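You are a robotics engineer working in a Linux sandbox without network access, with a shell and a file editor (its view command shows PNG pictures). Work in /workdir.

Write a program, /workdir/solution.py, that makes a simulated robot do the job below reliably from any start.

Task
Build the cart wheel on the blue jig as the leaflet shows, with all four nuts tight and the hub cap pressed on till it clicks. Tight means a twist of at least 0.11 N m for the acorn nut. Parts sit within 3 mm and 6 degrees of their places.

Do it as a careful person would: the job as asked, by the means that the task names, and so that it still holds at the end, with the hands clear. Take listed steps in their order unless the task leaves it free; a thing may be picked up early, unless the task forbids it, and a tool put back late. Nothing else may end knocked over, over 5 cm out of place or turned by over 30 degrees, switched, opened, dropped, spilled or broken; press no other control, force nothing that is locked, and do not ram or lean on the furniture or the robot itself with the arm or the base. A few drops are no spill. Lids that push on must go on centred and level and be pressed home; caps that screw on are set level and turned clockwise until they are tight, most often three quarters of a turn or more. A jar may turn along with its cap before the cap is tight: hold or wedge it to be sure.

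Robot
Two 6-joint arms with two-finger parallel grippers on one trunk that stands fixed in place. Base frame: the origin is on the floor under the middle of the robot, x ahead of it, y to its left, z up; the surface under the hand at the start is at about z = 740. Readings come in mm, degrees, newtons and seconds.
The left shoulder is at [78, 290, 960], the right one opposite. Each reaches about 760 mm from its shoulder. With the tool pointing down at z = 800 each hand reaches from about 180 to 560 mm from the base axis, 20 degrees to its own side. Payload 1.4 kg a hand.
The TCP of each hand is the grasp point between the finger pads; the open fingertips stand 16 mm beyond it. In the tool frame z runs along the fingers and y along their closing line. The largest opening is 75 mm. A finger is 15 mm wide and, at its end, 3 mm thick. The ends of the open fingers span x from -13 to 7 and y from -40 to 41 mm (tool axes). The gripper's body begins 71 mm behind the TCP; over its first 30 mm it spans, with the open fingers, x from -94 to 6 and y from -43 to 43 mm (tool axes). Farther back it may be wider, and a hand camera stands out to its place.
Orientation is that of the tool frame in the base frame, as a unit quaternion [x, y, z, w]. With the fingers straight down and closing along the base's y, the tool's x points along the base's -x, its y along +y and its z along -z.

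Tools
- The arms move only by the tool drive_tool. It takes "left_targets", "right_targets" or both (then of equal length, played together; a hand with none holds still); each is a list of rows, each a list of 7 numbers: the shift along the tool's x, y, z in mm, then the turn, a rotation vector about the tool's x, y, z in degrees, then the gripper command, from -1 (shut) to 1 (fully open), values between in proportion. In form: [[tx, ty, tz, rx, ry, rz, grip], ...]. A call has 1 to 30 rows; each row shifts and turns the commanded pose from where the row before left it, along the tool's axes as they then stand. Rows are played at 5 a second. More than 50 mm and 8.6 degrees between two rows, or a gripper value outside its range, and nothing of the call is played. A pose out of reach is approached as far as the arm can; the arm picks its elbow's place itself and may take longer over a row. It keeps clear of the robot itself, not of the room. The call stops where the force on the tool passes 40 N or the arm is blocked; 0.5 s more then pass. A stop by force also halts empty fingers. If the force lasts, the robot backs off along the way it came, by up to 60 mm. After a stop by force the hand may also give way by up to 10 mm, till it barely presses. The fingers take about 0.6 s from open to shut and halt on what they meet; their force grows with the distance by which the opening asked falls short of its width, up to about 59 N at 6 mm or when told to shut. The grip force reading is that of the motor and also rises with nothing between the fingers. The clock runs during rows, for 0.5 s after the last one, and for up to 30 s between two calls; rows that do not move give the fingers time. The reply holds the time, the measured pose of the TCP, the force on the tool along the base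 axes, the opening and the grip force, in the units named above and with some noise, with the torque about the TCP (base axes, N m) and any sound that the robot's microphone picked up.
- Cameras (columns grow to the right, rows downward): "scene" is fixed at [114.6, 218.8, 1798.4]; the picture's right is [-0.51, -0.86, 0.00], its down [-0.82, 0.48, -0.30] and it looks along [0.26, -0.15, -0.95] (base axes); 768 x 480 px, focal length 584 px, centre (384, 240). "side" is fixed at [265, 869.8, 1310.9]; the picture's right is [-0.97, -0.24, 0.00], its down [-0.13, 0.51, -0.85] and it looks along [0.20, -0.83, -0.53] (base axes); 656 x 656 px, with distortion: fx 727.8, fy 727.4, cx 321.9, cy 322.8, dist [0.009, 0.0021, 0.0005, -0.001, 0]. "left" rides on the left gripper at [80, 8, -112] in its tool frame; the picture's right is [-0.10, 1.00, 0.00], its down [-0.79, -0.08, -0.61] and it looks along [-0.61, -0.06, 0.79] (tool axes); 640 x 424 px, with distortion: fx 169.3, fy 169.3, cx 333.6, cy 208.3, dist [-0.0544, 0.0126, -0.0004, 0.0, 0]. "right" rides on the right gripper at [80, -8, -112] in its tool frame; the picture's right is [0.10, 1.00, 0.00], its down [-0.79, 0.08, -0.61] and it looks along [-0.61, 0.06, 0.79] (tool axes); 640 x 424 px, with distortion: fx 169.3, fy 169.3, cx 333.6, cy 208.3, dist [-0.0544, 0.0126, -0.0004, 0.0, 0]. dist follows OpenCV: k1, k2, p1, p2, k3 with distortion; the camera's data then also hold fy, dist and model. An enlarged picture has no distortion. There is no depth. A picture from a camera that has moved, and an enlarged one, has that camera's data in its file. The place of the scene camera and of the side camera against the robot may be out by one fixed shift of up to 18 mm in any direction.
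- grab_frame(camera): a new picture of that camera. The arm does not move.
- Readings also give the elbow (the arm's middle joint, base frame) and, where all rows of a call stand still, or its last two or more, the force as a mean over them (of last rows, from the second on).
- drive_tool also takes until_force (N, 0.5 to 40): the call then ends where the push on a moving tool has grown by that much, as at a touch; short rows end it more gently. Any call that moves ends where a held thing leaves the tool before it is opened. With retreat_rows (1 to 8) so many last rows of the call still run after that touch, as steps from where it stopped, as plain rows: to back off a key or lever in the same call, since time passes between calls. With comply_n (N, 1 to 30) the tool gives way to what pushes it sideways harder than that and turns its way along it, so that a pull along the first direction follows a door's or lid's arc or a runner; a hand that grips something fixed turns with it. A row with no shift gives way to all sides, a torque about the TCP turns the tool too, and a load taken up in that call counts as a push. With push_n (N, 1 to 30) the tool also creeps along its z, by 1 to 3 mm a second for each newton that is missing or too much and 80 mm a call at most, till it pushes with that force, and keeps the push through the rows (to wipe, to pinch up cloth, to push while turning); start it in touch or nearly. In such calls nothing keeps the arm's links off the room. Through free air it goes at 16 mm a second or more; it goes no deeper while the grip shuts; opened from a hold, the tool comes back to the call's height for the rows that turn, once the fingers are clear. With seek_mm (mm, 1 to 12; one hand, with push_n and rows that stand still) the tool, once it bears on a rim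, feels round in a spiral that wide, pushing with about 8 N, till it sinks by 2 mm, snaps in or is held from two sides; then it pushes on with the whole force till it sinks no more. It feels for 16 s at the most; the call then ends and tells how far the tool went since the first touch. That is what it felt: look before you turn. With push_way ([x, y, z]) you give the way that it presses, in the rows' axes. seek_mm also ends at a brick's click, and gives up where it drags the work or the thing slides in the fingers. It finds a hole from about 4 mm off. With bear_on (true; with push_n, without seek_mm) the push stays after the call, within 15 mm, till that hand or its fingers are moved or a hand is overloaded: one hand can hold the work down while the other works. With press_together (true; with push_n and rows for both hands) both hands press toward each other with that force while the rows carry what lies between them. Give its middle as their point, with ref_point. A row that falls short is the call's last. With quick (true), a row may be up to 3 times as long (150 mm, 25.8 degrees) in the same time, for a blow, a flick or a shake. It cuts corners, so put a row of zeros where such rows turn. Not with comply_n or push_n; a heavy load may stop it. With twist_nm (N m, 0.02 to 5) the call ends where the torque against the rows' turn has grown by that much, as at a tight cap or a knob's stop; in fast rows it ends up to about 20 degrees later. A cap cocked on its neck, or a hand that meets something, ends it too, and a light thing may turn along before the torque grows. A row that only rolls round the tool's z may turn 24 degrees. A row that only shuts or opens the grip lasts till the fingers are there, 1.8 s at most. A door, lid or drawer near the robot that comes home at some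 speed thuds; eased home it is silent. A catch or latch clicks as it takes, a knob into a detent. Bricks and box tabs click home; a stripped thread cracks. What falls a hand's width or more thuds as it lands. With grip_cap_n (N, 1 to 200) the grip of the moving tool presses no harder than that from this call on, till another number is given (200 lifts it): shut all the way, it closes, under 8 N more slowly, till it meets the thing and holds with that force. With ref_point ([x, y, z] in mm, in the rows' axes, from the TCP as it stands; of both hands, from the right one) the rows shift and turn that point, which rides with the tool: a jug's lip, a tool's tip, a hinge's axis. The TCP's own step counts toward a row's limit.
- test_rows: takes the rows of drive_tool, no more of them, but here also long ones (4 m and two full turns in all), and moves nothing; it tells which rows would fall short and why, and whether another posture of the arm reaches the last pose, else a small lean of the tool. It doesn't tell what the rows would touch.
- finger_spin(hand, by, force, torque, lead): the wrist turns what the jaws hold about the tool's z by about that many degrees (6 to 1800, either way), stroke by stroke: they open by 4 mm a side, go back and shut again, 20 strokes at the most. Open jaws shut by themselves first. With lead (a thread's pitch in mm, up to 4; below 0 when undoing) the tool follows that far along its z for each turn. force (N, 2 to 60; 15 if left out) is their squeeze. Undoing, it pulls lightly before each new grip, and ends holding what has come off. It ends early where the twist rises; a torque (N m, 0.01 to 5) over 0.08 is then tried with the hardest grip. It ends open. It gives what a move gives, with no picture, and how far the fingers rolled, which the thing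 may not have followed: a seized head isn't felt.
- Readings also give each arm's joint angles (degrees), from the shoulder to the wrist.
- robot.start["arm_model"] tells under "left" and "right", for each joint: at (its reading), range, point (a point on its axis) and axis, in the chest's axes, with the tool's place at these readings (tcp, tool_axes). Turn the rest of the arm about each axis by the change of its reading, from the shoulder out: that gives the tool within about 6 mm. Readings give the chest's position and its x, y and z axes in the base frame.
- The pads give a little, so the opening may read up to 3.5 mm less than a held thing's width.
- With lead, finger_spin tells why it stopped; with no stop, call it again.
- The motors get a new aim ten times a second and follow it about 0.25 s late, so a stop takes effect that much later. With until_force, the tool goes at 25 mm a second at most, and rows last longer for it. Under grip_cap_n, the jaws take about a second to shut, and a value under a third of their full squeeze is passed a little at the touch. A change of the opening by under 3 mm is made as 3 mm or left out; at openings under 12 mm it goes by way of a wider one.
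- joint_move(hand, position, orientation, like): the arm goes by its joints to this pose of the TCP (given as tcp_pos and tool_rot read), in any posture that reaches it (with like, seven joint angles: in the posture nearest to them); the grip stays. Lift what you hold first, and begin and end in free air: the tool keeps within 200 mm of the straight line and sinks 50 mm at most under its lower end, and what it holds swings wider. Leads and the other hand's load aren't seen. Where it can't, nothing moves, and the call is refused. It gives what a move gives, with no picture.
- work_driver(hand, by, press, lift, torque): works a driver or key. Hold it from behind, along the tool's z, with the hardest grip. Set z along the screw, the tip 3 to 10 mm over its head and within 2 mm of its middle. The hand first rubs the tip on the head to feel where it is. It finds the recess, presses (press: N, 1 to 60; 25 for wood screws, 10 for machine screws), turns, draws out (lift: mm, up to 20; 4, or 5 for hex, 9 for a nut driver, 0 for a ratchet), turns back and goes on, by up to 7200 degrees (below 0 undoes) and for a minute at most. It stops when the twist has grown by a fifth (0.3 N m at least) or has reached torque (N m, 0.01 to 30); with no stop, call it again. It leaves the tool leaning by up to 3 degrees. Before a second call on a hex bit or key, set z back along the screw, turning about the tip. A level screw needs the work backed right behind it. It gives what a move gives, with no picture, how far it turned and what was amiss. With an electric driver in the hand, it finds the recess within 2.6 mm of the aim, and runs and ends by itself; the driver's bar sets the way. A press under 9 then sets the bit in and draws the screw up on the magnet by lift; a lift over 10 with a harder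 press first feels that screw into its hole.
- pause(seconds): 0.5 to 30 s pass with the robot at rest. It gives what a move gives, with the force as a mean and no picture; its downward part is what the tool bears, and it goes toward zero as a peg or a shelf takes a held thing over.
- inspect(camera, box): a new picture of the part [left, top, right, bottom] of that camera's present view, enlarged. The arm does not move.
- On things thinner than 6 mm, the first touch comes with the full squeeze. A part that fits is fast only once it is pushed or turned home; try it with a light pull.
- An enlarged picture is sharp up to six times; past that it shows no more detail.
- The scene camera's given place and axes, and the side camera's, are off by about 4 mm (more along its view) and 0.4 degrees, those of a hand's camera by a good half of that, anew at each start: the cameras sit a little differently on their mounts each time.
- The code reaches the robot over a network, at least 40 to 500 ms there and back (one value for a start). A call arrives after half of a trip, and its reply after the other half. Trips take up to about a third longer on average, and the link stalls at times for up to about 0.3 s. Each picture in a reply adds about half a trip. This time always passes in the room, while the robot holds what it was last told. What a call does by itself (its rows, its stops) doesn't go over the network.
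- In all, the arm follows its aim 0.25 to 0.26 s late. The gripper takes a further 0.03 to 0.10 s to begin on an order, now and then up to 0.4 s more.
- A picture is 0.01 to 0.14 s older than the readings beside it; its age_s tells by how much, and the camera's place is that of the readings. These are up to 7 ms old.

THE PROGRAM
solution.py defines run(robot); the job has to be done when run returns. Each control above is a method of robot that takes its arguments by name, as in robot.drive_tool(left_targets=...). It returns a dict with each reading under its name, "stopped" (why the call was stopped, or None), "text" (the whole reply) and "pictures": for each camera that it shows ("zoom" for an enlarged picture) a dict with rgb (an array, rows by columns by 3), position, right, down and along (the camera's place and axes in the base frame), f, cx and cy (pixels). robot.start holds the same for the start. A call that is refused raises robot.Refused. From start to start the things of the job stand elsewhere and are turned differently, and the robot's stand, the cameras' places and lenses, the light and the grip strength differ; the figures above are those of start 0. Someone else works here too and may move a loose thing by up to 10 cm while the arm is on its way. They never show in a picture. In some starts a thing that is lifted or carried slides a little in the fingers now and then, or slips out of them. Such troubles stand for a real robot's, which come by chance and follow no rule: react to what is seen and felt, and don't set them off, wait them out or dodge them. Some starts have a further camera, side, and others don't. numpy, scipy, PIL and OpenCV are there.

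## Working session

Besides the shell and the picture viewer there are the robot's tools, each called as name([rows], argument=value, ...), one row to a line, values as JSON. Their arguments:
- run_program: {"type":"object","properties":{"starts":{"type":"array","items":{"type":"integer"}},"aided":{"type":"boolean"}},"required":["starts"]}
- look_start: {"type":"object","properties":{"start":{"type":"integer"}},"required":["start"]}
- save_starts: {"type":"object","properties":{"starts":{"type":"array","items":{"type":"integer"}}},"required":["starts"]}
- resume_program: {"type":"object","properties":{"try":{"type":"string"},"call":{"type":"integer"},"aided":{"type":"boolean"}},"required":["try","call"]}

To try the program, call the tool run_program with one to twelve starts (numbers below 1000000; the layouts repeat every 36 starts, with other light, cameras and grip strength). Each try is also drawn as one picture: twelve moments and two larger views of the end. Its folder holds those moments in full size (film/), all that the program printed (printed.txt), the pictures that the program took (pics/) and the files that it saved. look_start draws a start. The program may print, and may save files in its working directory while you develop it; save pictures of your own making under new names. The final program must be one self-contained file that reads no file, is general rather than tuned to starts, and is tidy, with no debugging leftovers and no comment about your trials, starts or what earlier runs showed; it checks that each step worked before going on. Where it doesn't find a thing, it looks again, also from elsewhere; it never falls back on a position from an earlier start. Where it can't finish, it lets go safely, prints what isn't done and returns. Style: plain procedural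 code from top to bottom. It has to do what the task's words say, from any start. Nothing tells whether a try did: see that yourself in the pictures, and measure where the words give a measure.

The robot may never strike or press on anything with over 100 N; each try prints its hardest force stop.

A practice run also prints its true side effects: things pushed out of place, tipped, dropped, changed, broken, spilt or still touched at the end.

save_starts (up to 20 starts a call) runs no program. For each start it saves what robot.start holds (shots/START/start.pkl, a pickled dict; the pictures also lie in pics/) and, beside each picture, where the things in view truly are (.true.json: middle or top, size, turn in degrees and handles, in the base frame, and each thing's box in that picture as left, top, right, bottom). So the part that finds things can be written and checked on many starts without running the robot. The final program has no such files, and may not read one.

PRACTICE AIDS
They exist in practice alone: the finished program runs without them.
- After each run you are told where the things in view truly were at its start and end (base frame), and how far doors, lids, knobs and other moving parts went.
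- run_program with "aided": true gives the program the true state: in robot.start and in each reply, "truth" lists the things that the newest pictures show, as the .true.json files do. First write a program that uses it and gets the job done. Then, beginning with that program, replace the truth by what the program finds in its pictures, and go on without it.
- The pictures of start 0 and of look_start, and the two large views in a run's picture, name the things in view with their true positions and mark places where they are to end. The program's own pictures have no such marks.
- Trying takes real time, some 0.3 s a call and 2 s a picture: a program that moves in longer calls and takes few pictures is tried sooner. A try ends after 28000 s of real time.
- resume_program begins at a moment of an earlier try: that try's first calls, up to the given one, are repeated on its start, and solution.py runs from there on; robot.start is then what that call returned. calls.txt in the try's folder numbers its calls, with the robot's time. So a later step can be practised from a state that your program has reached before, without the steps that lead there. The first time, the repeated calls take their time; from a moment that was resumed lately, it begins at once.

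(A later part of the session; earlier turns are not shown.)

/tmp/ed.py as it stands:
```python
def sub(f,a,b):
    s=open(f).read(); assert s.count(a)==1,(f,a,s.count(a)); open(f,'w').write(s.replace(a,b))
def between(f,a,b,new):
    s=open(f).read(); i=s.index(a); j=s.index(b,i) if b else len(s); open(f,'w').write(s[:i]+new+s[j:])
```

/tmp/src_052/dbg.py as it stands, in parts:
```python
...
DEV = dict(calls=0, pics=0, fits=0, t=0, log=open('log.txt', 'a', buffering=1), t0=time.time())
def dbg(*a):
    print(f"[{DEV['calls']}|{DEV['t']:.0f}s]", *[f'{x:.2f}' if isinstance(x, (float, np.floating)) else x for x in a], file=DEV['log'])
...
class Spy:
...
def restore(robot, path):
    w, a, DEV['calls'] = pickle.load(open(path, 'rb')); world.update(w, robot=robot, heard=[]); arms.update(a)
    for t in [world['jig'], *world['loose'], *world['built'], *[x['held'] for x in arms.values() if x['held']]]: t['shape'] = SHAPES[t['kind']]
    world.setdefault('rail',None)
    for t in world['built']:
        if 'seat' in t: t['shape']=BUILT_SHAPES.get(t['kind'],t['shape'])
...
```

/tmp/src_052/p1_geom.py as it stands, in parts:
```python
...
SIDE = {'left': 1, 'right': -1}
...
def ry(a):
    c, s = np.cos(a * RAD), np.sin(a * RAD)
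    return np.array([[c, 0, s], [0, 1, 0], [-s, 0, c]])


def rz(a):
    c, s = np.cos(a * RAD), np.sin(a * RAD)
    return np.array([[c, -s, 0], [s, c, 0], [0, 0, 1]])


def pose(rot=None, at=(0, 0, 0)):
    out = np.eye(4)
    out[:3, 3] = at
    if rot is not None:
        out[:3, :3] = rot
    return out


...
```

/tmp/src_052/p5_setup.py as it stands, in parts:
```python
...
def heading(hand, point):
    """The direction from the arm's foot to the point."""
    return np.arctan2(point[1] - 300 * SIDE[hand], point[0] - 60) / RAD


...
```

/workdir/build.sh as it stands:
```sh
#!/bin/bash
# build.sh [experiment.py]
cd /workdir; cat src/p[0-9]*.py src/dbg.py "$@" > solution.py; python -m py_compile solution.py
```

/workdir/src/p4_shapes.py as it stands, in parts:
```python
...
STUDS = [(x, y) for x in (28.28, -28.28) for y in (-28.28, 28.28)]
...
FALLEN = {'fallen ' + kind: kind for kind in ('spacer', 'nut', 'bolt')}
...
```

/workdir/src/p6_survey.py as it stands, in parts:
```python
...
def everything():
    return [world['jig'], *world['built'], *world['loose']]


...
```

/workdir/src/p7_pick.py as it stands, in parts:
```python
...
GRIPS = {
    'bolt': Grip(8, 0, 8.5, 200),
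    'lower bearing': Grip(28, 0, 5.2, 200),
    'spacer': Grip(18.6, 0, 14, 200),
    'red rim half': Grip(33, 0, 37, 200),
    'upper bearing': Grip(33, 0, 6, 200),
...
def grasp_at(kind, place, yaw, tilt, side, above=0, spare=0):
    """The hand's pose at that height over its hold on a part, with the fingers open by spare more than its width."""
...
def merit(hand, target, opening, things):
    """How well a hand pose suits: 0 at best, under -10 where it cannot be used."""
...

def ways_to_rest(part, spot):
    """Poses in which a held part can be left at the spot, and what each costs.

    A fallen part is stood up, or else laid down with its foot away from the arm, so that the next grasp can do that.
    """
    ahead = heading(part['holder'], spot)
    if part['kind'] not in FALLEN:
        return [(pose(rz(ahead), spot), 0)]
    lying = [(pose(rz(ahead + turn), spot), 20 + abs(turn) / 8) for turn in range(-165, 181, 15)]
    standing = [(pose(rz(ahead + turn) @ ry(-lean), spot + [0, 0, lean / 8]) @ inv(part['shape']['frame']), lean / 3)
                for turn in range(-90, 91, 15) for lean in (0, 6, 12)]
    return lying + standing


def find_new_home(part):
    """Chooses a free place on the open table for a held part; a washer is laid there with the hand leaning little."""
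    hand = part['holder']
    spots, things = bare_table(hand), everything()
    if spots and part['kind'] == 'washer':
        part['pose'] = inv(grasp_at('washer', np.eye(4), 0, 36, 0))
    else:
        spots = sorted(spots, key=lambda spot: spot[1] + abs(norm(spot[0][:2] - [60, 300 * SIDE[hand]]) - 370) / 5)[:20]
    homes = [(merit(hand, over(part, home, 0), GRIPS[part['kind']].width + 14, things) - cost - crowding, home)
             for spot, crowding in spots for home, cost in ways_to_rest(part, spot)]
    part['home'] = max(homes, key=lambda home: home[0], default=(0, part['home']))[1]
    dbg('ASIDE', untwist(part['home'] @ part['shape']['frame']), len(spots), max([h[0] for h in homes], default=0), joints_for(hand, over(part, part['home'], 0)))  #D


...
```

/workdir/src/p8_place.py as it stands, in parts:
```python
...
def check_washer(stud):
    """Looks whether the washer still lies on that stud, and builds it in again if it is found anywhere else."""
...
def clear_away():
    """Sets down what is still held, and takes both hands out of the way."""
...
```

resume_program(try="053_start85", call=165)

```text
start 85: the program ran to its end; ended at 463 s after 124 calls; force stops 0; side effects: none; picture: runs/054_start85/film.png
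truly, at the start (base frame, mm): red rim half middle [406.0, -217.0, 766.0], turned -90.0 degrees; white rim half middle [589.0, -148.0, 748.0], turned -69.0 degrees; ribbed cart tire middle [456.0, 272.0, 761.0], turned -81.0 degrees; flanged bearing middle [376.0, 445.0, 746.0], turned -65.0 degrees; flanged bearing middle [452.0, 458.0, 746.0], turned -5.0 degrees; brass spacer middle [515.0, 428.0, 754.0], turned -62.0 degrees; orange dust seal middle [342.0, -324.0, 744.0], turned -92.0 degrees; rim bolt middle [338.0, 89.0, 751.0], turned -121.0 degrees; yellow zinc washer middle [629.0, 195.0, 758.0], turned -81.0 degrees; rim bolt middle [374.0, 124.0, 751.0], turned -89.0 degrees; yellow zinc washer middle [636.0, 154.0, 758.0], turned -81.0 degrees; rim bolt middle [373.0, -34.0, 751.0], turned -82.0 degrees; yellow zinc washer middle [642.0, 112.0, 758.0], turned -81.0 degrees; rim bolt middle [399.0, 19.0, 751.0], turned -59.0 degrees; yellow zinc washer middle [649.0, 71.0, 758.0], turned -81.0 degrees; acorn nut middle [462.0, -313.0, 751.0], turned -14.0 degrees
truly, at the end (base frame, mm): red rim half middle [406.0, -217.0, 766.0], turned -90.0 degrees; white rim half middle [589.0, -148.0, 748.0], turned -69.0 degrees; ribbed cart tire middle [456.0, 272.0, 761.0], turned -81.0 degrees; flanged bearing middle [376.0, 445.0, 746.0], turned -65.0 degrees; flanged bearing middle [452.0, 458.0, 746.0], turned -5.0 degrees; brass spacer middle [352.0, 508.0, 754.0], turned -99.0 degrees; orange dust seal middle [342.0, -324.0, 744.0], turned -92.0 degrees; rim bolt middle [338.0, 89.0, 751.0], turned -121.0 degrees; yellow zinc washer middle [629.0, 195.0, 758.0], turned -81.0 degrees; rim bolt middle [374.0, 124.0, 751.0], turned -89.0 degrees;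 yellow zinc washer middle [636.0, 154.0, 758.0], turned -81.0 degrees; rim bolt middle [373.0, -34.0, 751.0], turned -82.0 degrees; yellow zinc washer middle [642.0, 112.0, 758.0], turned -81.0 degrees; rim bolt middle [399.0, 19.0, 751.0], turned -59.0 degrees; yellow zinc washer middle [649.0, 71.0, 758.0], turned -81.0 degrees; acorn nut middle [462.0, -313.0, 751.0], turned -14.0 degrees
```

```bash
cd /workdir && W=200 ./lg 054_start85 | grep -v identify | head -70; W=200 ./lg 052_start41 | sed -n '214,232p'; ./st 6 052_start41/state_5
```

```text
[170|232s] RESULT spacer 0 [('fallen spacer', array([437., 277., 740.]), -2)]
[170|232s] grasp fallen spacer ((-15.235168752904526), 'left', (-2.34229928565523), 12, 0)
[172|236s] find_again fallen spacer 0.72 124 [2.52 -2.37 -3.68 0. 0.5 0.62]
[172|236s] grasp fallen spacer ((-13.757790567564578), 'left', (-1.7209521428476648), 12, 0)
[174|242s] find_again fallen spacer 0.60 141 [0.12 -0.53 -0.49 -0.01 -0.18 -1.85]
[176|244s] find_again fallen spacer 0.74 162 [-0.36 -0.57 0.1 -0.06 1.33 2.56]
[177|246s] at grasp [0.35 -0.4 0.49]
[178|247s] closed 17.80 [-0.08 -0.35 0.6] [-2.3 1. 2.9]
[180|249s] in hand 17.80 0.75 120 [-0.75 -0.05 0.66 0.06 2.12 -0.64] [-1.3 0.7 -2.6]
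[182|252s] ASIDE [358.3 392.19 749.3 13.48 -89.26 13.48] 20 -21.77 [-17.45 24.51 130.91 11.45 90.34 0.01]
[185|260s] touch 6.65 4.04
[191|267s] RESULT spacer 1 [('fallen spacer', array([342., 379., 740.]), 18)]
[191|267s] grasp fallen spacer ((-13.762991981228094), 'left', (17.9319733049943), 12, 0)
[193|271s] find_again fallen spacer 0.72 127 [0.16 -0.71 2.22 0. 0.19 -0.04]
[193|271s] grasp fallen spacer ((-13.767814945356996), 'left', (17.887942987650945), 12, 0)
[195|278s] find_again fallen spacer 0.74 140 [2.22 -0.29 -4.54 0.03 0.74 -1.04]
[197|280s] find_again fallen spacer 0.73 162 [-0.16 -0.63 0.04 -0.05 1.14 1.53]
[199|282s] at grasp [-0.29 -0.07 -0.35]
[200|284s] closed 17.80 [0.08 0.02 -0.43] [-0.1 1.2 -0.6]
[202|286s] in hand 17.80 0.76 121 [-0.67 -0.14 0.68 0.11 1.73 0.15] [-0.2 0.2 -3.5]
[204|289s] ASIDE [358.11 159.37 749.3 -19.81 -88.41 -19.81] 20 -21.34 [25.29 26.95 126.27 13.53 90.18 -0.58]
[207|297s] touch 7.25 4.74
[213|304s] RESULT spacer 2 [('fallen spacer', array([335., 161., 740.]), -28)]
[213|304s] grasp fallen spacer ((-12.455815119187953), 'left', (-27.709624978384596), 48, 0)
[215|310s] find_again failed 0.27
[218|319s] RESULT spacer 3 [('fallen spacer', array([379., 149., 740.]), -11)]
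[218|319s] grasp fallen spacer ((-14.753748224759288), 'left', (-101.22660091241971), 12, 0)
[220|325s] find_again fallen spacer 0.82 103 [-0.04 -2.48 2.14 -0. -0.24 -0.43]
[220|325s] grasp fallen spacer ((-14.762731132944104), 'left', (-101.65299101513438), 12, 0)
[222|332s] find_again fallen spacer 0.63 146 [-0.67 -3.11 -4.59 0. -0.25 2.62]
[224|334s] find_again fallen spacer 0.65 115 [-0.28 -0.39 0.07 0. 0.07 -3.04]
[226|336s] at grasp [0.49 0.29 0.46]
[227|338s] closed 28.20 [0.44 0.21 0.39] [1.8 -0.5 1.6]
[229|340s] in hand 28.20 0.78 75 [-0.07 -0.91 -1.57 0.81 -0.07 0.75] [0.7 0.9 -3.4]
[231|346s] ASIDE [357.87 375.8 749.3 11.21 -89.49 11.21] 20 -22.25 [-13.55 25.3 128.05 26.76 78.64 -88.94]
[234|356s] touch 6.80 6.70
[235|357s] touch 5 0.24
[241|367s] RESULT spacer 4 [('fallen spacer', array([334., 387., 740.]), 14)]
[241|367s] grasp fallen spacer ((-13.748879513343338), 'left', (13.69469050730956), 12, 0)
[243|371s] find_again fallen spacer 0.79 126 [3.98 -0.45 -2. 0. 0.61 -0.14]
[243|371s] grasp fallen spacer ((-13.756252267948335), 'left', (13.553806356891528), 12, 0)
[245|377s] find_again fallen spacer 0.67 145 [-0.17 -0.09 -0.36 -0.03 0.65 2.04]
[247|379s] find_again fallen spacer 0.80 165 [-0.56 -0.76 0.26 0.05 1.1 -2.35]
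[250|382s] at grasp [0.68 -0.36 -0.59]
[251|384s] closed 17.50 [0.63 -0.3 -0.51] [-1.1 -0.3 0.4]
[253|385s] in hand 17.50 0.83 120 [-0.9 -0.1 0.63 0.05 1.85 0.76] [0.2 0.6 -3.5]
[255|389s] ASIDE [422.83 508.71 749.3 23.44 -87.77 23.44] 20 -21.24 [-29.94 40.9 100.36 25.29 90.39 -0.11]
[258|397s] touch 7.77 6.62
[259|399s] touch 5 0.18
[265|407s] RESULT spacer 5 [('fallen spacer', array([407., 499., 740.]), 29)]
[265|407s] grasp fallen spacer ((-3.6663665351461314), 'left', (29.312563156520838), 48, 0)
[267|413s] find_again fallen spacer 0.89 134 [2.5 0.58 0.73 0. 0.7 0.51]
[267|413s] grasp fallen spacer ((-3.6718041995143533), 'left', (29.82164764912082), 48, 0)
[269|420s] find_again fallen spacer 0.93 152 [0.28 -0.2 -0.28 0.02 0.71 -0.23]
[271|422s] find_again fallen spacer 0.81 169 [-0.92 -0.29 -0.84 -0. 0.11 0.04]
[272|423s] at grasp [-0.22 -0.76 -0.12]
[273|425s] closed 17.20 [-0.96 -0.63 -0.25] [0.5 -0.1 3.1]
[275|427s] in hand 17.20 0.95 136 [-0.19 -0.07 -0.43 0.04 0.37 -0.04] [-0.8 -1.4 -3.8]
[277|432s] ASIDE [346.12 503.93 740. -0. 0. 125.48] 20 -1.72 [-58.73 54.37 95.23 49.56 52.49 59.95]
[281|444s] touch 5.77 4.27
[282|446s] touch 5 0.21
[331|433s] CHECKPOINT 5 real 512 cpu 50
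[331|433s] STEP 5 ('spacer', (0, 0))
[331|433s] grasp spacer ((-4.620733820501232), 'left', (10), 36, 0)
[333|439s] find_again spacer 0.92 130 [6.7 3.27 -0.09 0.3 -0.35 0.]
[333|439s] grasp spacer ((-4.6311429032679845), 'left', (10), 36, 0)
[335|442s] find_again spacer 0.85 150 [-0.04 0.32 0.28 0.32 -0.23 0.]
[338|444s] find_again spacer 0.82 161 [0.23 -0.19 0.28 0.22 -0.04 0.]
[344|451s] at grasp [0.23 0.1 -1.53]
[345|452s] closed 17.70 [0.34 0.11 -1.59] [1.7 0.9 0.]
[347|454s] in hand 17.70 0.78 119 [0.9 0.45 0.24 -0.05 -0.1 0.] [-0.6 -0.2 -3.5]
[348|457s] >> stopped in row 7 (left hand): the held thing left the tool; the commanded pose is now the measured one
[348|457s] SLIP [617.44 376.26 851.94]
[353|462s] identify [617.39 335.24 756.] [('seal', 0.37, 83), ('spacer', 0.26, 66), ('washer', 0.27, 38)]
[356|465s] identify [611.69 343.58 756.] [('seal', 0.3, 72), ('spacer', 0.22, 56), ('washer', 0.24, 32)]
[359|468s] identify [615.14 332.77 756.] [('seal', 0.36, 69), ('spacer', 0.25, 54), ('washer', 0.31, 30)]
[362|472s] identify [618.35 329.28 756.] [('seal', 0.27, 77), ('spacer', 0.18, 60), ('washer', 0.25, 34)]
[365|474s] identify [617.3 315.21 756.] [('seal', 0.59, 17), ('spacer', 0.4, 15), ('washer', 0.43, 15)]
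[367|478s] identify [617.3 315.21 756.] [('seal', 0.11, 143), ('spacer', 0.21, 121), ('washer', 0.16, 64)]
[370|483s] identify [324.68 493.07 756.] [('seal', 0.01, 79), ('spacer', 0.01, 60), ('washer', 0.02, 32)]
call 331
```

```bash
cd /workdir && cat > /tmp/e1.py <<'EOF'
exec(open('/tmp/ed.py').read())
between('src/p7_pick.py', "def ways_to_rest(part, spot):", "def find_new_home(part):", '''def ways_to_rest(part, spot):
    """Poses in which a held part can be left at the spot, and what each costs.

    A fallen part is stood up, or else laid down where and how the next grasp can do that.
    """
    kind, hand = part['kind'], part['holder']
    ahead = heading(hand, spot)
    if kind not in FALLEN:
        return [(pose(rz(ahead), spot), 0)]
    ways = [(pose(rz(ahead + turn) @ ry(-lean), spot + [0, 0, lean / 8]) @ inv(part['shape']['frame']), lean / 3)
            for turn in range(-90, 91, 15) for lean in (0, 6, 12)]
    for turn in range(-165, 181, 15):
        home = pose(rz(ahead + turn), spot)
        later = merit(hand, grasp_at(kind, home, ahead + turn, 48, 0, 0, 14), GRIPS[kind].width + 14, everything())
        ways.append((home, 20 - max(later, -15) + abs(turn) / 20))
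    return ways


''')
sub('src/p7_pick.py', "abs(norm(spot[0][:2] - [60, 300 * SIDE[hand]]) - 370) / 5)[:20]", "abs(norm(spot[0][:2] - [60, 300 * SIDE[hand]]) - 390) / 12)[:30]")
EOF
python /tmp/e1.py; ./st 6 052_start41/state_5
```

```text
call 331
```

resume_program(try="052_start41", call=331)

```text
start 41: the program ran to its end; ended at 568 s after 85 calls; force stops 0; side effects: none; picture: runs/055_start41/film.png
truly, at the start (base frame, mm): red rim half middle [414.0, -186.0, 766.0], turned -81.0 degrees; white rim half middle [599.0, -214.0, 748.0], turned -105.0 degrees; ribbed cart tire middle [434.0, 271.0, 761.0], turned -82.0 degrees; flanged bearing middle [392.0, 484.0, 746.0], turned -81.0 degrees; flanged bearing middle [513.0, 457.0, 746.0], turned -36.0 degrees; brass spacer middle [629.0, 364.0, 754.0], turned -100.0 degrees; orange dust seal middle [342.0, -356.0, 744.0], turned -112.0 degrees; rim bolt middle [404.0, 11.0, 751.0], turned -96.0 degrees; yellow zinc washer middle [639.0, 239.0, 758.0], turned -85.0 degrees; rim bolt middle [344.0, 42.0, 751.0], turned -65.0 degrees; yellow zinc washer middle [643.0, 197.0, 758.0], turned -85.0 degrees; rim bolt middle [343.0, -22.0, 751.0], turned -117.0 degrees; yellow zinc washer middle [646.0, 155.0, 758.0], turned -85.0 degrees; rim bolt middle [387.0, -24.0, 751.0], turned -96.0 degrees; yellow zinc washer middle [649.0, 113.0, 758.0], turned -85.0 degrees; acorn nut middle [477.0, -297.0, 751.0], turned -4.0 degrees
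truly, at the end (base frame, mm): red rim half middle [414.0, -186.0, 766.0], turned -81.0 degrees; white rim half middle [599.0, -214.0, 748.0], turned -105.0 degrees; ribbed cart tire middle [434.0, 271.0, 761.0], turned -82.0 degrees; flanged bearing middle [510.0, 25.0, 760.0], turned -153.0 degrees; flanged bearing middle [513.0, 457.0, 746.0], turned -36.0 degrees; brass spacer middle [510.0, 25.0, 780.0], turned 15.0 degrees; orange dust seal middle [342.0, -356.0, 744.0], turned -112.0 degrees; rim bolt middle [482.0, 53.0, 788.0], turned -88.0 degrees; yellow zinc washer middle [639.0, 239.0, 758.0], turned -85.0 degrees; rim bolt middle [538.0, -3.0, 788.0], turned -91.0 degrees; yellow zinc washer middle [643.0, 197.0, 758.0], turned -85.0 degrees; rim bolt middle [538.0, 53.0, 788.0], turned -90.0 degrees; yellow zinc washer middle [646.0, 155.0, 758.0], turned -85.0 degrees; rim bolt middle [482.0, -4.0, 788.0], turned -90.0 degrees; yellow zinc washer middle [649.0, 113.0, 758.0], turned -85.0 degrees; acorn nut middle [477.0, -297.0, 751.0], turned -4.0 degrees
the spacer has slipped out of the fingers
```

```bash
cd /workdir && W=200 ./lg 055_start41 | grep -v identify | head -70; ./st 16 052_start52/state_15
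```

```text
[331|0s] STEP 5 ('spacer', (0, 0))
[331|0s] grasp spacer ((-4.620733820501232), 'left', (10), 36, 0)
[333|439s] find_again spacer 0.80 130 [5.36 3.32 0.06 0.24 0.13 -0.]
[333|439s] grasp spacer ((-4.630474482723336), 'left', (10), 36, 0)
[336|443s] find_again spacer 0.86 150 [1.65 -0.02 1.06 0.25 -0.33 0.]
[338|444s] find_again spacer 0.80 161 [-0.7 -0.08 -1.38 0.34 0.06 -0.]
[344|451s] at grasp [1.32 0.27 -0.39]
[345|453s] closed 17.60 [-0.27 0.33 -1.33] [1.7 0. -0.1]
[347|455s] in hand 17.60 0.81 111 [0.74 0.29 1.03 -0.09 0.11 -0.] [0.2 0. -3.9]
[348|457s] >> stopped in row 7 (left hand): the held thing left the tool; the commanded pose is now the measured one
[348|457s] SLIP [616.49 376.3 848.91]
[353|463s] grasp fallen spacer ((-5.3784186981351265), 'left', (-41.00286064089232), 48, 0)
[355|468s] find_again fallen spacer 0.80 141 [-2.3 -0.51 1.17 -0. 0.06 0.16]
[355|468s] grasp fallen spacer ((-5.379276941743179), 'left', (-40.84583793271966), 48, 0)
[358|477s] find_again fallen spacer 0.89 157 [-0.06 0.17 -0.48 -0.04 1.01 -0.05]
[360|479s] find_again fallen spacer 0.67 171 [-0.2 0.38 -0.44 -0.03 0.65 3.15]
[361|480s] at grasp [0.08 0.26 -0.27]
[362|482s] closed 17.20 [-0.45 -0.33 -0.48] [1.6 1. -0.2]
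[364|484s] in hand 17.20 0.86 138 [0.1 -0.03 0.01 0.04 0.57 -2.82] [1. -0.5 -3.6]
[366|488s] ASIDE [375.97 456.6 740. -0. 0. 116.36] 30 -1.72 [-48.03 54.54 94.82 47.54 52.62 60.14]
[370|501s] touch 6.42 0.98
[377|514s] grasp spacer ((-4.0427451704099), 'left', (25), 18, 0)
[379|519s] find_again spacer 0.92 131 [-2.6 -0.49 0.47 0.41 0.01 0.]
[379|519s] grasp spacer ((-4.046918578523538), 'left', (25), 18, 0)
[381|521s] find_again spacer 0.94 143 [0.41 0.3 0.42 0.5 -0.25 -0.]
[383|523s] find_again spacer 0.95 156 [0.05 0.15 -0.19 0.6 -0.2 0.]
[384|524s] at grasp [-0.19 0.2 0.44]
[385|526s] closed 17.40 [-0.45 0.18 0.51] [-4.2 -2.8 1.9]
[387|528s] in hand 17.40 0.89 113 [-0.24 0.03 0.23 0.37 -0.52 -0.] [0. 0.4 -2.9]
[390|534s] sight 23 [('jig', 0.9, 414), ('low', 0.51, 124), ('spa', 0.7, 120)] [1.4 0.6 -1.87 -0.49 1.21 0.] [0.92 0.93 0.61] [-0.08 0.28 0.17]
[393|536s] sight 26 [('jig', 0.9, 426), ('low', 0.52, 143), ('spa', 0.67, 121)] [0.63 0.26 -0.45 0.17 -0.24 0.] [0.63 -0.73 1.42] [-0.12 0.05 0.2]
[394|538s] line 1 1.79 [-0.39 -0.08 -0.21 -0.1 -0.11 -0.]
[396|538s] sight 29 [('jig', 0.91, 431), ('low', 0.51, 138), ('spa', 0.74, 122)] [-0.42 -0.18 0.62 0.24 -0.46 0.] [0.14 0. -0.04] [0.09 -0.16 -0.12]
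[397|540s] line 1 1.87 [-0.23 -0.05 -0.13 -0.39 -0.68 -0.]
[399|540s] sight 32 [('jig', 0.91, 436), ('low', 0.5, 138), ('spa', 0.69, 122)] [0.04 0.03 -0.07 -0.12 0.14 -0.] [-0.62 0.04 -0.69] [0.02 0.03 0.04]
[399|540s] line 0 2.66 [-0.01 -0.1 0. -0.37 -0.57 -0.]
[402|542s] sight 35 [('jig', 0.89, 444), ('low', 0.49, 146), ('spa', 0.68, 120)] [0.14 0.1 -0.16 -0.17 0.2 -0.] [-0.57 0.22 -0.49] [-0.1 -0. -0.02]
[402|542s] enter [-0.4 0.35 43.19 0.09 0.31 -0.57] [-5.1 3.7 -0.6]
[403|545s] lead 1 [-0.05 0.24 29.81 0.05 0.18 -0.57] [2.1 -1.6 2.4]
[404|547s] lead 1 [-0.08 0.22 19.02 -0.05 0.03 -0.56] [1.2 -0.1 1.6]
[405|549s] lead 1 [-0.2 0.29 5.13 -0.14 -0.13 -0.57] [-1.5 1.4 1.]
[408|552s] sight 37 [('jig', 0.88, 484), ('bol', 0.61, 102), ('bol', 0.83, 113), ('spa', 0.8, 79)] [-0.16 0.01 0.04 0.18 -0.17 -0.] [-0.01 -0.13 -0.11] [0.06 -0. 0.11]
[408|552s] lead 1 [-0.03 0.3 -0.03 0.06 -0.43 -0.36] [-1.6 0.3 3.9]
[413|557s] sight 39 [('jig', 0.87, 509), ('bol', 0.76, 102), ('spa', 0.84, 139)] [-0.1 -0.25 -0.92 -0.69 0.39 0.] [0.81 -0.07 1.13] [0.04 -0.01 0.02]
[413|557s] RESTS spacer [0.15 0.22 -0.07 -0.02 0.26 -0.38] 0.84
[413|557s] CHECKPOINT 6 real 491 cpu 18
the spacer has slipped out of the fingers
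call 907
```

resume_program(try="052_start52", call=907)

```text
start 52: the program ran to its end; ended at 1647 s after 201 calls; force stops 0; side effects: none; picture: runs/056_start52/film.png
truly, at the start (base frame, mm): red rim half middle [408.0, -216.0, 766.0], turned -108.0 degrees; white rim half middle [620.0, -119.0, 748.0], turned -106.0 degrees; ribbed cart tire middle [449.0, 262.0, 761.0], turned -94.0 degrees; flanged bearing middle [332.0, 450.0, 746.0], turned -99.0 degrees; flanged bearing middle [438.0, 472.0, 746.0], turned -13.0 degrees; brass spacer middle [494.0, 415.0, 754.0], turned -50.0 degrees; orange dust seal middle [347.0, -388.0, 744.0], turned -75.0 degrees; rim bolt middle [393.0, 16.0, 751.0], turned -54.0 degrees; yellow zinc washer middle [702.0, 174.0, 758.0], turned -98.0 degrees; rim bolt middle [414.0, -19.0, 751.0], turned -68.0 degrees; yellow zinc washer middle [695.0, 132.0, 758.0], turned -98.0 degrees; rim bolt middle [404.0, 79.0, 751.0], turned -79.0 degrees; yellow zinc washer middle [689.0, 91.0, 758.0], turned -98.0 degrees; rim bolt middle [380.0, -74.0, 751.0], turned -94.0 degrees; yellow zinc washer middle [683.0, 49.0, 758.0], turned -98.0 degrees; acorn nut middle [550.0, -276.0, 751.0], turned -37.0 degrees
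truly, at the end (base frame, mm): red rim half middle [510.0, 25.0, 778.0], turned -91.0 degrees; white rim half middle [511.0, 25.0, 793.0], turned -90.0 degrees; ribbed cart tire middle [510.0, 26.0, 776.0], turned -106.0 degrees; flanged bearing middle [510.0, 25.0, 760.0], turned 179.0 degrees; flanged bearing middle [510.0, 25.0, 801.0], turned -72.0 degrees; brass spacer middle [510.0, 25.0, 780.0], turned -100.0 degrees; orange dust seal middle [347.0, -388.0, 744.0], turned -75.0 degrees; rim bolt middle [538.0, 53.0, 788.0], turned -36.0 degrees; yellow zinc washer middle [482.0, 54.0, 789.0], turned -83.0 degrees; rim bolt middle [481.0, 53.0, 788.0], turned -90.0 degrees; yellow zinc washer middle [493.0, -11.0, 789.0], turned -35.0 degrees; rim bolt middle [482.0, -3.0, 788.0], turned -90.0 degrees; yellow zinc washer middle [538.0, 53.0, 789.0], turned -56.0 degrees; rim bolt middle [538.0, -3.0, 788.0], turned -90.0 degrees; yellow zinc washer middle [538.0, -4.0, 789.0], turned -75.0 degrees; acorn nut middle [550.0, -276.0, 751.0], turned -37.0 degrees
```

```bash
cd /workdir; W=220 ./lg 056_start52 | grep -v "identify" | head -90
```

```text
[907|0s] STEP 15 ('nut', (28.28, 28.28))
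[910|1290s] sight 2 [('upp', 0.69, 166), ('whi', 0.96, 277), ('was', 0.9, 21)] [1.2 -0.41 -0.23 -0.26 -0.23 0.] [0.73 -0.99 0.17] [0.59 1.23 -0.96]
[910|1290s] WASHER True [0.53 0.44 -0.23 -0.28 -0.21 -13.19] 0.90 21
[910|1290s] grasp nut ((-1.037646213898519), 'right', (-14.510237160754556), 42, 0)
[912|1294s] find_again nut 0.74 110 [-5.82 1.83 -0.49 -0.47 0.06 -0.31]
[912|1294s] grasp nut ((-1.0725879382546444), 'right', (-14.82328363864923), 48, 0)
[915|1299s] find_again nut 0.79 127 [1.14 -0.14 0.27 -0.45 0.01 0.04]
[917|1301s] find_again nut 0.69 128 [0. 0.02 -0.52 -0.38 0.42 -0.41]
[918|1302s] at grasp [-0.09 -1.24 -0.05]
[919|1304s] closed 12.90 [-1.12 -2.27 -0.43] [-0.3 0.4 2.5]
[921|1306s] in hand 12.90 0.68 74 [-0.84 0.44 -0.1 -0.5 -0.73 1.62] [-0.8 0.1 -3.8]
[924|1312s] sight 10 [('upp', 0.86, 212), ('whi', 0.95, 160), ('nut', 0.73, 76)] [-0.48 0.32 0.04 0.45 0.71 -0.08] [0.19 -0.2 0.12] [-0.26 -1.81 0.24]
[927|1315s] sight 12 [('upp', 0.86, 227), ('whi', 0.83, 198), ('nut', 0.6, 113), ('nut', 0.78, 76)] [0.11 -0.1 -0.14 0.29 0.42 -0.33] [0.23 0.06 -0.15] [-0.37 0.7 0.46]
[930|1319s] line 3 4.88 [-0.5 -0.57 0. -0.61 0.33 0.]
[932|1319s] sight 14 [('upp', 0.84, 228), ('whi', 0.8, 205), ('nut', 0.61, 113), ('nut', 0.78, 73)] [-0.12 0.01 0.04 0.01 -0.04 -0.22] [0.18 -0.24 0.09] [0.53 -0.14 0.15]
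[933|1321s] line 1 6.03 [0.87 0.56 0.03 -0.14 0.39 0.]
[935|1321s] sight 16 [('upp', 0.86, 232), ('whi', 0.81, 199), ('nut', 0.67, 118), ('nut', 0.79, 71)] [0.12 -0.04 -0.07 0.29 0.52 0.32] [-0.19 0.08 -0.06] [-0.02 -0.1 -0.1]
[936|1323s] line 1 5.96 [0.82 0.51 0. -0.74 0.61 0.]
[938|1323s] sight 18 [('upp', 0.87, 231), ('whi', 0.8, 198), ('nut', 0.64, 118), ('nut', 0.76, 71)] [0.08 -0.05 -0.02 -0.17 -0.28 0.15] [-0.01 0.04 -0.] [-0.01 -0.07 0.02]
[938|1323s] line 0 5.94 [0.95 0.59 0. -0.42 0.47 0.]
[941|1326s] sight 20 [('upp', 0.83, 233), ('whi', 0.79, 199), ('nut', 0.58, 109), ('nut', 0.78, 67)] [-0.29 0.1 0.09 -0.11 -0.24 -0.45] [0.12 -0.08 0.1] [-0.55 0.2 0.2]
[941|1326s] enter [0.48 0.49 8.63 -0.51 0.77 -3.16] [1.3 -0.4 1.8]
[944|1330s] sight 23 [('upp', 0.79, 234), ('whi', 0.78, 199), ('nut', 0.62, 106), ('nut', 0.73, 65)] [-0.15 0.05 0.02 0.03 0.01 -0.16] [-0.22 0.16 -0.15] [-0.64 -0.4 -0.27]
[944|1330s] enter [0.47 0.46 6.81 -0.53 0.82 -3.34] [-0.1 -0.7 3.9]
[949|1339s] sight 25 [('upp', 0.8, 223), ('whi', 0.8, 204), ('nut', 0.8, 54)] [0.11 -0.11 0.12 -0.11 -0.21 0.05] [0.2 -0.21 -0.1] [1.5 -0.69 0.09]
[949|1339s] pulled 70 10 [-0.29 -0.07 6.97 0.44 -0.41 -60.35]
[954|1345s] sight 27 [('upp', 0.88, 205), ('whi', 0.91, 226), ('nut', 0.78, 122)] [0.71 0.16 0.09 0.06 -0.21 1.67] [-0.01 -0.15 0.02] [0.7 0.06 -0.62]
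[954|1345s] RESTS nut [-0.08 0.33 6.78 0.29 -0.62 1.66] 0.78
[954|1345s] plan ((1.8883591431186004), 'left', 24, (35), (-85))
[959|1358s] sight 29 [('upp', 0.89, 229), ('whi', 0.96, 209), ('nut', 0.81, 105), ('nut', 0.79, 112)] [0.44 -0.3 -0.75 0.05 0.43 0.23] [-0.64 -0.16 -1.21] [0.41 0.65 0.01]
[962|1361s] sight 31 [('upp', 0.84, 236), ('whi', 0.98, 199), ('nut', 0.82, 105), ('nut', 0.8, 107)] [-0. 0.07 0.03 0.27 0.62 0.52] [0.78 0.45 1.04] [1.11 0.15 -1.24]
[962|1361s] nut 6.42 [0.4 0.46 6.07 -0.17 0.38 2.4] 0.80
[965|1367s] stroke 12.31 -84.55 12.90 0.10 0.13 [0.95 1.19 -0.55]
[969|1378s] stroke 35.45 -84.57 12.90 0.06 0.10 [0.14 1.44 0.63]
[973|1388s] stroke 35.43 -84.82 12.90 0.08 0.11 [0.27 2.96 -0.78]
[977|1394s] sight 33 [('upp', 0.88, 244), ('whi', 0.92, 193), ('nut', 0.71, 115), ('nut', 0.7, 112)] [-1.47 0.72 -1.24 -0.02 -0.96 2.22] [0.02 -0.02 0.27] [0.42 -0.31 -0.08]
[977|1394s] nut 4.63 [1.27 1.03 4.01 -0.82 -1.04 -153.25] 0.70
[980|1401s] stroke 35.18 -84.46 12.90 0.04 0.09 [0.21 0.02 0.11]
[985|1413s] stroke 35.54 -84.53 12.90 0.06 0.10 [0.65 0.35 0.53]
[991|1425s] stroke 35.47 -84.43 12.90 0.08 0.14 [0.55 -0.65 4.96]
[995|1431s] sight 35 [('upp', 0.86, 244), ('whi', 0.93, 187), ('nut', 0.7, 115), ('nut', 0.61, 114)] [-0.1 -0.18 0.69 0.28 -0.4 0.17] [-0.58 -0.55 -1.46] [0.03 -0.33 -0.17]
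[995|1431s] nut 3.73 [-0.12 0.16 4.08 -0.02 -0.67 -154.9] 0.61
[999|1439s] stroke 35.57 -84.51 12.90 0.07 0.11 [0.19 1.23 2.57]
[1005|1452s] stroke 35.49 -84.43 12.90 0.08 0.12 [0.24 1.94 -2.13]
[1011|1464s] stroke 35.57 -84.35 12.90 0.05 0.09 [0.36 2. -2.7]
[1015|1470s] sight 37 [('upp', 0.85, 247), ('whi', 0.9, 193), ('nut', 0.73, 119), ('nut', 0.6, 114)] [0.06 -0.28 0.51 0.45 -0.39 0.53] [0.03 -0.08 0.65] [0.08 -0.2 -0.02]
[1015|1470s] nut 2.74 [-0.28 0.06 3. 0.18 -0.81 -154.46] 0.60
[1019|1478s] stroke 35.65 -84.60 12.90 0.07 0.10 [-0.19 2.22 0.32]
[1024|1490s] stroke 35.40 -84.43 12.90 0.06 0.11 [0.33 -0.23 -0.33]
[1030|1502s] stroke 35.57 -84.68 12.90 0.08 0.12 [0.79 1.36 -2.62]
[1034|1508s] sight 39 [('upp', 0.84, 245), ('whi', 0.91, 195), ('nut', 0.74, 115), ('nut', 0.72, 97)] [-1.64 0.75 -1.34 0.04 -0.66 1.48] [0.1 0.23 -0.46] [-0.08 -0.22 -0.06]
[1034|1508s] nut 0.82 [1.37 1.18 0.15 -0.5 -0.76 -153.84] 0.72
[1038|1514s] stroke 35.32 15.63 13.30 0.06 0.09 [-0.7 0.01 0.4]
[1039|1516s] stroke 15.27 -4.32 13.30 0.03 0.04 [-0.61 -0.32 0.53]
[1040|1518s] stroke -4.78 -24.40 13.30 0.03 0.03 [-0.5 0.04 0.73]
[1041|1520s] stroke -24.84 -44.57 13.30 0.08 0.10 [0.11 0.07 1.5]
[1042|1522s] stroke -44.89 -64.58 12.90 0.08 0.12 [0.19 0.17 1.67]
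[1043|1524s] stroke -64.95 -84.89 12.90 0.09 0.14 [-0.17 0.36 1.75]
[1049|1535s] stroke 35.11 15.66 12.90 0.08 0.10 [-2.53 -0.8 -3.46]
[1050|1537s] stroke 15.09 -4.50 12.90 0.10 0.11 [-3.07 -0.38 -3.41]
[1051|1540s] stroke -4.93 -24.79 12.90 0.10 0.10 [-2.89 0.76 -3.52]
[1052|1542s] stroke -24.95 -44.87 12.90 0.05 0.07 [-2.03 1.46 -2.72]
[1053|1544s] stroke -44.96 -64.73 12.90 0.06 0.09 [-1.2 2.12 -2.26]
[1054|1546s] stroke -64.98 -84.82 12.90 0.06 0.10 [-0.41 2.56 -2.07]
[1060|1557s] stroke 35.18 15.45 13.30 0.09 0.11 [0.15 -0.08 1.39]
[1061|1559s] stroke 15.15 -4.53 13.30 0.05 0.08 [0.1 -0.17 1.29]
[1062|1561s] stroke -4.88 -24.52 13.30 0.04 0.04 [0.17 0.04 1.27]
[1063|1563s] stroke -24.91 -44.67 13.30 0.06 0.08 [0.49 -0.17 2.14]
[1064|1565s] stroke -44.94 -64.82 13.30 0.09 0.12 [0.63 -0.22 2.23]
[1065|1567s] stroke -64.97 -84.89 12.90 0.06 0.12 [0.15 -0.28 2.59]
[1069|1572s] sight 41 [('upp', 0.86, 248), ('whi', 0.88, 207), ('nut', 0.72, 119), ('nut', 0.61, 105)] [-0.18 -0.11 0.4 0.58 -0.05 0.71] [0.26 0.85 0.21] [0.18 -0.04 -0.23]
[1069|1572s] nut -0.02 [-0.02 0.21 0.4 0.6 -0.54 -154.83] 0.61
[1073|1580s] stroke 35.11 15.55 13.30 0.09 0.12 [0.4 -0.64 1.18]
[1074|1582s] stroke 15.09 -4.59 13.30 0.07 0.09 [0.57 -0.88 1.29]
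[1075|1584s] stroke -4.92 -24.72 13.30 0.07 0.07 [0.46 -0.58 0.97]
[1076|1586s] stroke -24.94 -44.65 13.30 0.13 0.16 [0.97 -0.96 1.85]
[1077|1588s] stroke -44.96 -64.61 12.90 0.05 0.08 [0.79 -0.67 2.22]
[1078|1590s] stroke -64.98 -84.73 12.90 0.11 0.15 [0.32 -0.61 2.3]
[1084|1601s] stroke 35.27 15.66 13.30 0.02 0.05 [0.3 -0.98 0.23]
[1085|1603s] stroke 15.22 -4.47 13.30 0.04 0.06 [0.44 -1.09 0.4]
[1086|1605s] stroke -4.82 -24.54 13.30 0.06 0.06 [0.54 -0.85 0.47]
[1087|1607s] stroke -24.87 -44.64 13.30 0.07 0.10 [0.74 -0.87 1.16]
[1088|1609s] stroke -44.91 -64.66 12.90 0.11 0.15 [0.99 -0.87 1.23]
[1089|1611s] stroke -64.96 -84.87 12.90 0.11 0.18 [0.69 -0.94 1.44]
[1094|1621s] stroke 35.13 15.90 12.90 0.12 0.14 [-1.76 -0.62 -2.91]
[1095|1623s] stroke 15.11 -3.58 12.90 0.17 0.18 [-2.07 -0.43 -2.91]
[1096|1626s] stroke -4.91 -22.95 12.90 0.39 0.39 [-1.88 0.22 -2.76]
[1100|1630s] sight 43 [('upp', 0.82, 246), ('whi', 0.9, 207), ('nut', 0.72, 119), ('nut', 0.58, 93)] [-0.18 -0.12 -0.34 -0.09 -0.33 0.49] [1.27 0.19 0.92] [-0.29 -0.33 0.07]
[1100|1630s] nut -0.70 [-0.21 0.07 -0.34 -0.14 -0.35 -93.11] 0.58
[1104|1635s] stroke 37.05 32.43 12.90 0.48 0.50 [-1.51 -1.94 -2.79]
```

View /workdir/runs/056_start52/film.png

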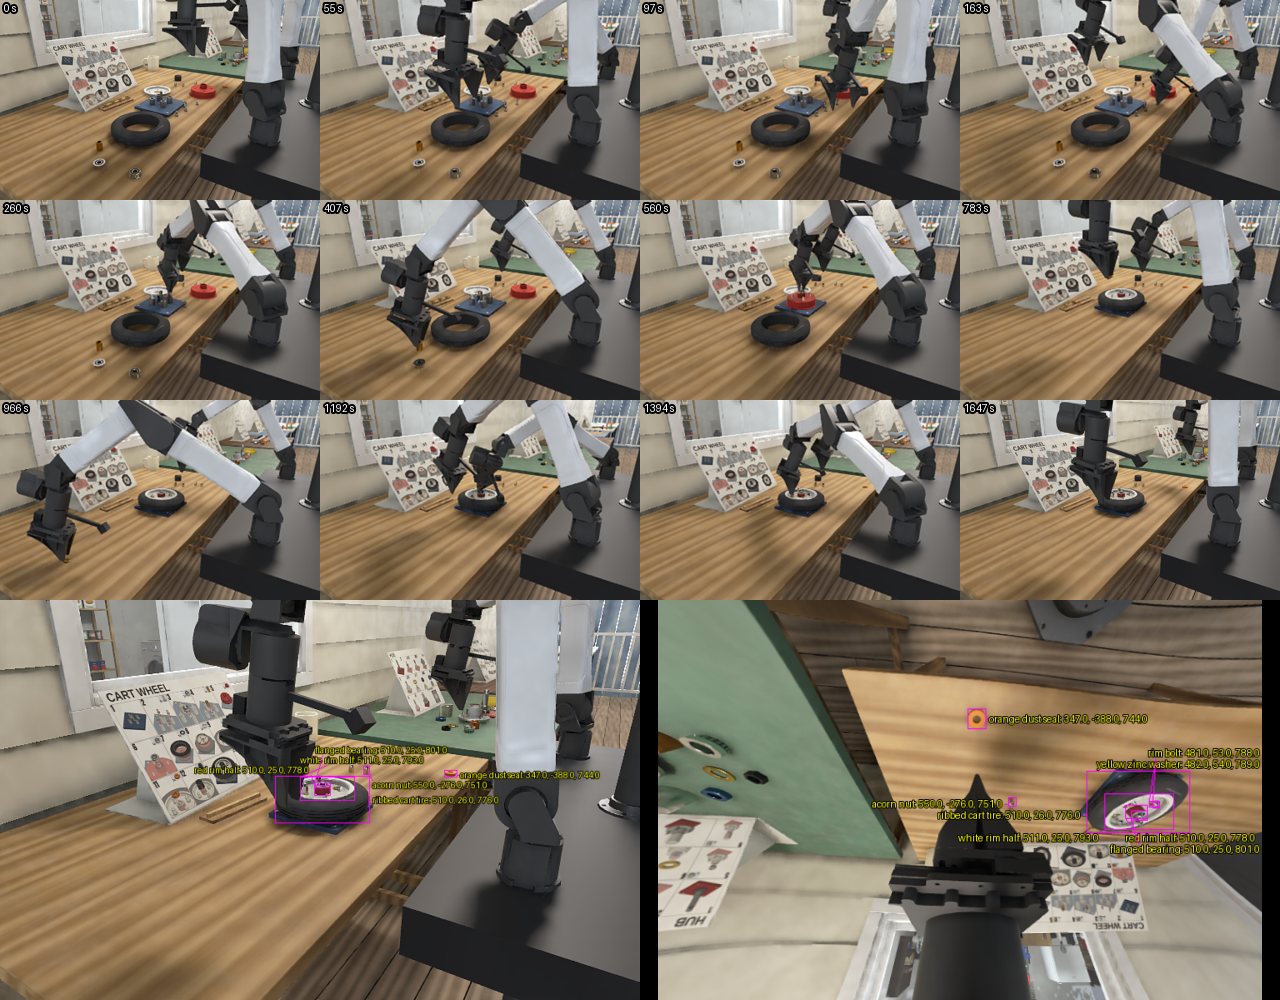

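```bash
cd /workdir && cat > /tmp/e.py <<'EOF'
def run(robot):
    restore(Spy(robot),'/workdir/runs/052_start52/state_15.pkl')
    DEV['limit']=1290+500
    try:
        for k in (2,3,1): dbg('CHECK',k); check_washer(STUDS[k])
    except (Trouble,Abort) as e: dbg('TROUBLE',e)
    DEV['limit']=1e9
    clear_away()
EOF
./build.sh /tmp/e.py
```

```text
(no output)
```

resume_program(try="052_start52", call=907)

```text
start 52: the program ran to its end; ended at 1382 s after 76 calls; force stops 0; side effects: none; picture: runs/057_start52/film.png
truly, at the start (base frame, mm): red rim half middle [408.0, -216.0, 766.0], turned -108.0 degrees; white rim half middle [620.0, -119.0, 748.0], turned -106.0 degrees; ribbed cart tire middle [449.0, 262.0, 761.0], turned -94.0 degrees; flanged bearing middle [332.0, 450.0, 746.0], turned -99.0 degrees; flanged bearing middle [438.0, 472.0, 746.0], turned -13.0 degrees; brass spacer middle [494.0, 415.0, 754.0], turned -50.0 degrees; orange dust seal middle [347.0, -388.0, 744.0], turned -75.0 degrees; rim bolt middle [393.0, 16.0, 751.0], turned -54.0 degrees; yellow zinc washer middle [702.0, 174.0, 758.0], turned -98.0 degrees; rim bolt middle [414.0, -19.0, 751.0], turned -68.0 degrees; yellow zinc washer middle [695.0, 132.0, 758.0], turned -98.0 degrees; rim bolt middle [404.0, 79.0, 751.0], turned -79.0 degrees; yellow zinc washer middle [689.0, 91.0, 758.0], turned -98.0 degrees; rim bolt middle [380.0, -74.0, 751.0], turned -94.0 degrees; yellow zinc washer middle [683.0, 49.0, 758.0], turned -98.0 degrees; acorn nut middle [550.0, -276.0, 751.0], turned -37.0 degrees
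truly, at the end (base frame, mm): red rim half middle [510.0, 25.0, 778.0], turned -91.0 degrees; white rim half middle [511.0, 25.0, 793.0], turned -90.0 degrees; ribbed cart tire middle [510.0, 25.0, 776.0], turned -106.0 degrees; flanged bearing middle [510.0, 25.0, 801.0], turned -72.0 degrees; orange dust seal middle [347.0, -388.0, 744.0], turned -75.0 degrees; rim bolt middle [538.0, 54.0, 788.0], turned -30.0 degrees; yellow zinc washer middle [482.0, 54.0, 789.0], turned -83.0 degrees; rim bolt middle [481.0, 53.0, 788.0], turned -90.0 degrees; yellow zinc washer middle [481.0, -4.0, 789.0], turned -34.0 degrees; rim bolt middle [481.0, -3.0, 788.0], turned -90.0 degrees; yellow zinc washer middle [539.0, 54.0, 789.0], turned -56.0 degrees; yellow zinc washer middle [538.0, -4.0, 789.0], turned -75.0 degrees; acorn nut middle [550.0, -276.0, 751.0], turned -37.0 degrees; acorn nut middle [538.0, -3.0, 802.0], turned 77.0 degrees; acorn nut middle [498.0, -332.0, 751.0], turned 14.0 degrees; acorn nut middle [592.0, -266.0, 751.0], turned -17.0 degrees
```

```bash
cd /workdir; W=220 ./lg | grep -v "identify" | head -90
```

```text
[907|0s] CHECK 2
[910|1290s] sight 2 [('upp', 0.72, 115), ('tyr', 0.87, 154), ('whi', 0.98, 325), ('was', 0.0, 0)] [0. 0. 0. 0. 0. -0.] [0.48 -0.2 -0.77] [-0.22 0.76 -0.85]
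[913|1292s] sight 4 [('upp', 0.76, 139), ('tyr', 0.85, 141), ('whi', 0.98, 336), ('was', 0.16, 38)] [0. 0. 0. 0. 0. -0.] [0.25 -0.2 -0.34] [-0.1 0.25 0.29]
[916|1295s] sight 6 [('upp', 0.85, 103), ('tyr', 0.88, 144), ('whi', 0.99, 286), ('was', 0.0, 0)] [0. 0. 0. 0. 0. -0.] [0.48 0.03 -0.22] [0.29 0.55 0.]
[919|1298s] sight 8 [('upp', 0.83, 115), ('tyr', 0.87, 156), ('whi', 0.99, 325), ('was', 0.0, 0)] [0. 0. 0. 0. 0. -0.] [0.16 -0.04 -0.24] [-1.51 0.01 0.5]
[919|1298s] WASHER False [-0.75 0.72 0. 0. 0. -19.32] 0.00 0
[921|1298s] on wheel [(array([475., 63., 787.]), 0.62, 5), (array([475., 63., 787.]), 0.62, 5), (array([486., 3., 787.]), 0.52, 22), (array([488., -2., 787.]), 0.82, 22), (array([532., 7., 787.]), 0.75, 6)]
[925|1304s] on wheel [(array([576., 32., 795.]), 0.66, 13), (array([475., 63., 787.]), 1.0, 12), (array([489., -2., 787.]), 0.85, 13)]
[929|1310s] on wheel [(array([532., 65., 787.]), 0.88, 7), (array([475., 63., 787.]), 0.88, 7), (array([475., 63., 787.]), 0.88, 7), (array([488., -2., 787.]), 0.94, 31)]
[929|1310s] grasp washer ((-6.104506926565763), 'right', (30), 18, 0)
[931|1317s] find_again failed 0.00
[935|1322s] on wheel [(array([475., 63., 787.]), 0.88, 7), (array([475., 63., 787.]), 0.75, 6), (array([486., 3., 787.]), 0.66, 32), (array([488., -1., 787.]), 0.86, 26), (array([530., 0., 787.]), 0.75, 10)]
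[935|1322s] grasp washer ((-5.794761446470639), 'right', (30), 18, 0)
[937|1328s] find_again washer 0.97 34 [0.78 -0.37 -0.59 0.01 -0.12 -0.]
[937|1328s] grasp washer ((-5.921342746293764), 'right', (30), 18, 0)
[939|1330s] find_again washer 0.97 38 [-0.78 -0.42 -0.22 -0.04 -0.12 0.]
[941|1332s] find_again washer 0.90 39 [-0.02 0.17 -0.23 0.05 -0.01 -0.]
[946|1337s] find_again washer 0.95 42 [0.75 0.62 -0.53 0.17 -0.38 0.]
[946|1337s] landed [-0.65 0.08 -1.14]
[951|1343s] find_again washer 0.94 69 [-0.73 -0.52 0.22 0.04 -0.07 0.]
[951|1343s] landed [-1.07 -0.65 -0.78]
[951|1343s] at grasp [-1.07 -0.65 -0.78]
[952|1345s] closed 17.00 [-2.41 -0.82 -0.03] [-2.9 -2.9 4.3]
[954|1347s] in hand 17.00 0.98 73 [-0.19 -0.22 0.21 0.06 -0.11 -0.] [-0.4 -0.5 -2.6]
[957|1350s] sight 85 [('tyr', 0.99, 103), ('whi', 0.95, 286), ('was', 0.8, 50)] [-0.97 -0.62 1.06 -0.32 0.58 0.] [-0.37 -0.22 -0.39] [-1.41 0.05 -0.86]
[960|1353s] sight 87 [('upp', 0.82, 103), ('whi', 0.93, 284), ('was', 0.9, 51)] [0.02 -0.02 -0.05 -0.06 0.1 0.] [0.51 -0.22 -0.03] [-0.2 -0.25 0.45]
[963|1357s] line 3 7.33 [1.36 0.34 1.33 0.25 -0.4 -0.]
[965|1357s] sight 89 [('upp', 0.86, 104), ('whi', 0.96, 286), ('was', 0.94, 50)] [0.21 0.09 -0.18 0.05 -0.08 -0.] [0.05 -0.01 -0.35] [0.81 0.24 -0.18]
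[965|1357s] line 0 7.06 [0.78 0.21 1.06 0.15 -0.41 -0.]
[968|1359s] sight 91 [('upp', 0.86, 104), ('whi', 0.94, 274), ('was', 0.9, 40)] [-0.07 -0.01 0.08 0.24 -0.42 -0.] [-0.05 -0.05 -0.13] [-0.02 0.08 -0.18]
[968|1359s] enter [-0.1 -0.36 8.02 -0.27 0.23 0.06] [-3.1 -1.3 -0.2]
[971|1364s] sight 93 [('upp', 0.87, 101), ('whi', 0.97, 263), ('was', 0.85, 27)] [0.3 0.17 -0.46 -0.06 0.1 0.] [0.22 -0.06 -0.15] [-0.42 0.06 -0.12]
[971|1364s] enter [-0.61 -0.72 0.16 -0.68 0.74 0.16] [-0.7 -0.3 0.7]
[976|1370s] sight 95 [('upp', 0.87, 137), ('whi', 0.94, 274), ('was', 0.91, 34)] [-0.38 -0.26 -0.73 0.5 -1.05 0.] [0.2 -0.06 -0.32] [1.93 -0.13 0.54]
[976|1370s] RESTS washer [-0.61 -0.72 -0.21 -0.1 -0.4 0.25] 0.91
[976|1370s] CHECK 3
[979|1374s] sight 97 [('upp', 0.82, 119), ('tyr', 0.82, 155), ('whi', 0.98, 315), ('was', 0.93, 27)] [0.84 0.71 -0.05 -0.15 -0.08 -0.] [-0.72 -0.16 0.59] [-0.82 -0.2 -0.37]
[979|1374s] WASHER True [0.18 0.18 -0.05 -0.18 -0. -60.02] 0.93 27
[979|1374s] CHECK 1
[981|1374s] sight 99 [('upp', 0.82, 168), ('whi', 0.97, 271), ('was', 0.92, 24)] [1.11 -0.42 -0.13 -0.09 0.08 -0.] [0.35 -0.84 0.64] [-0.06 0.42 0.92]
[981|1374s] WASHER True [0.44 0.45 -0.13 -0.08 0.09 -13.19] 0.92 24
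```

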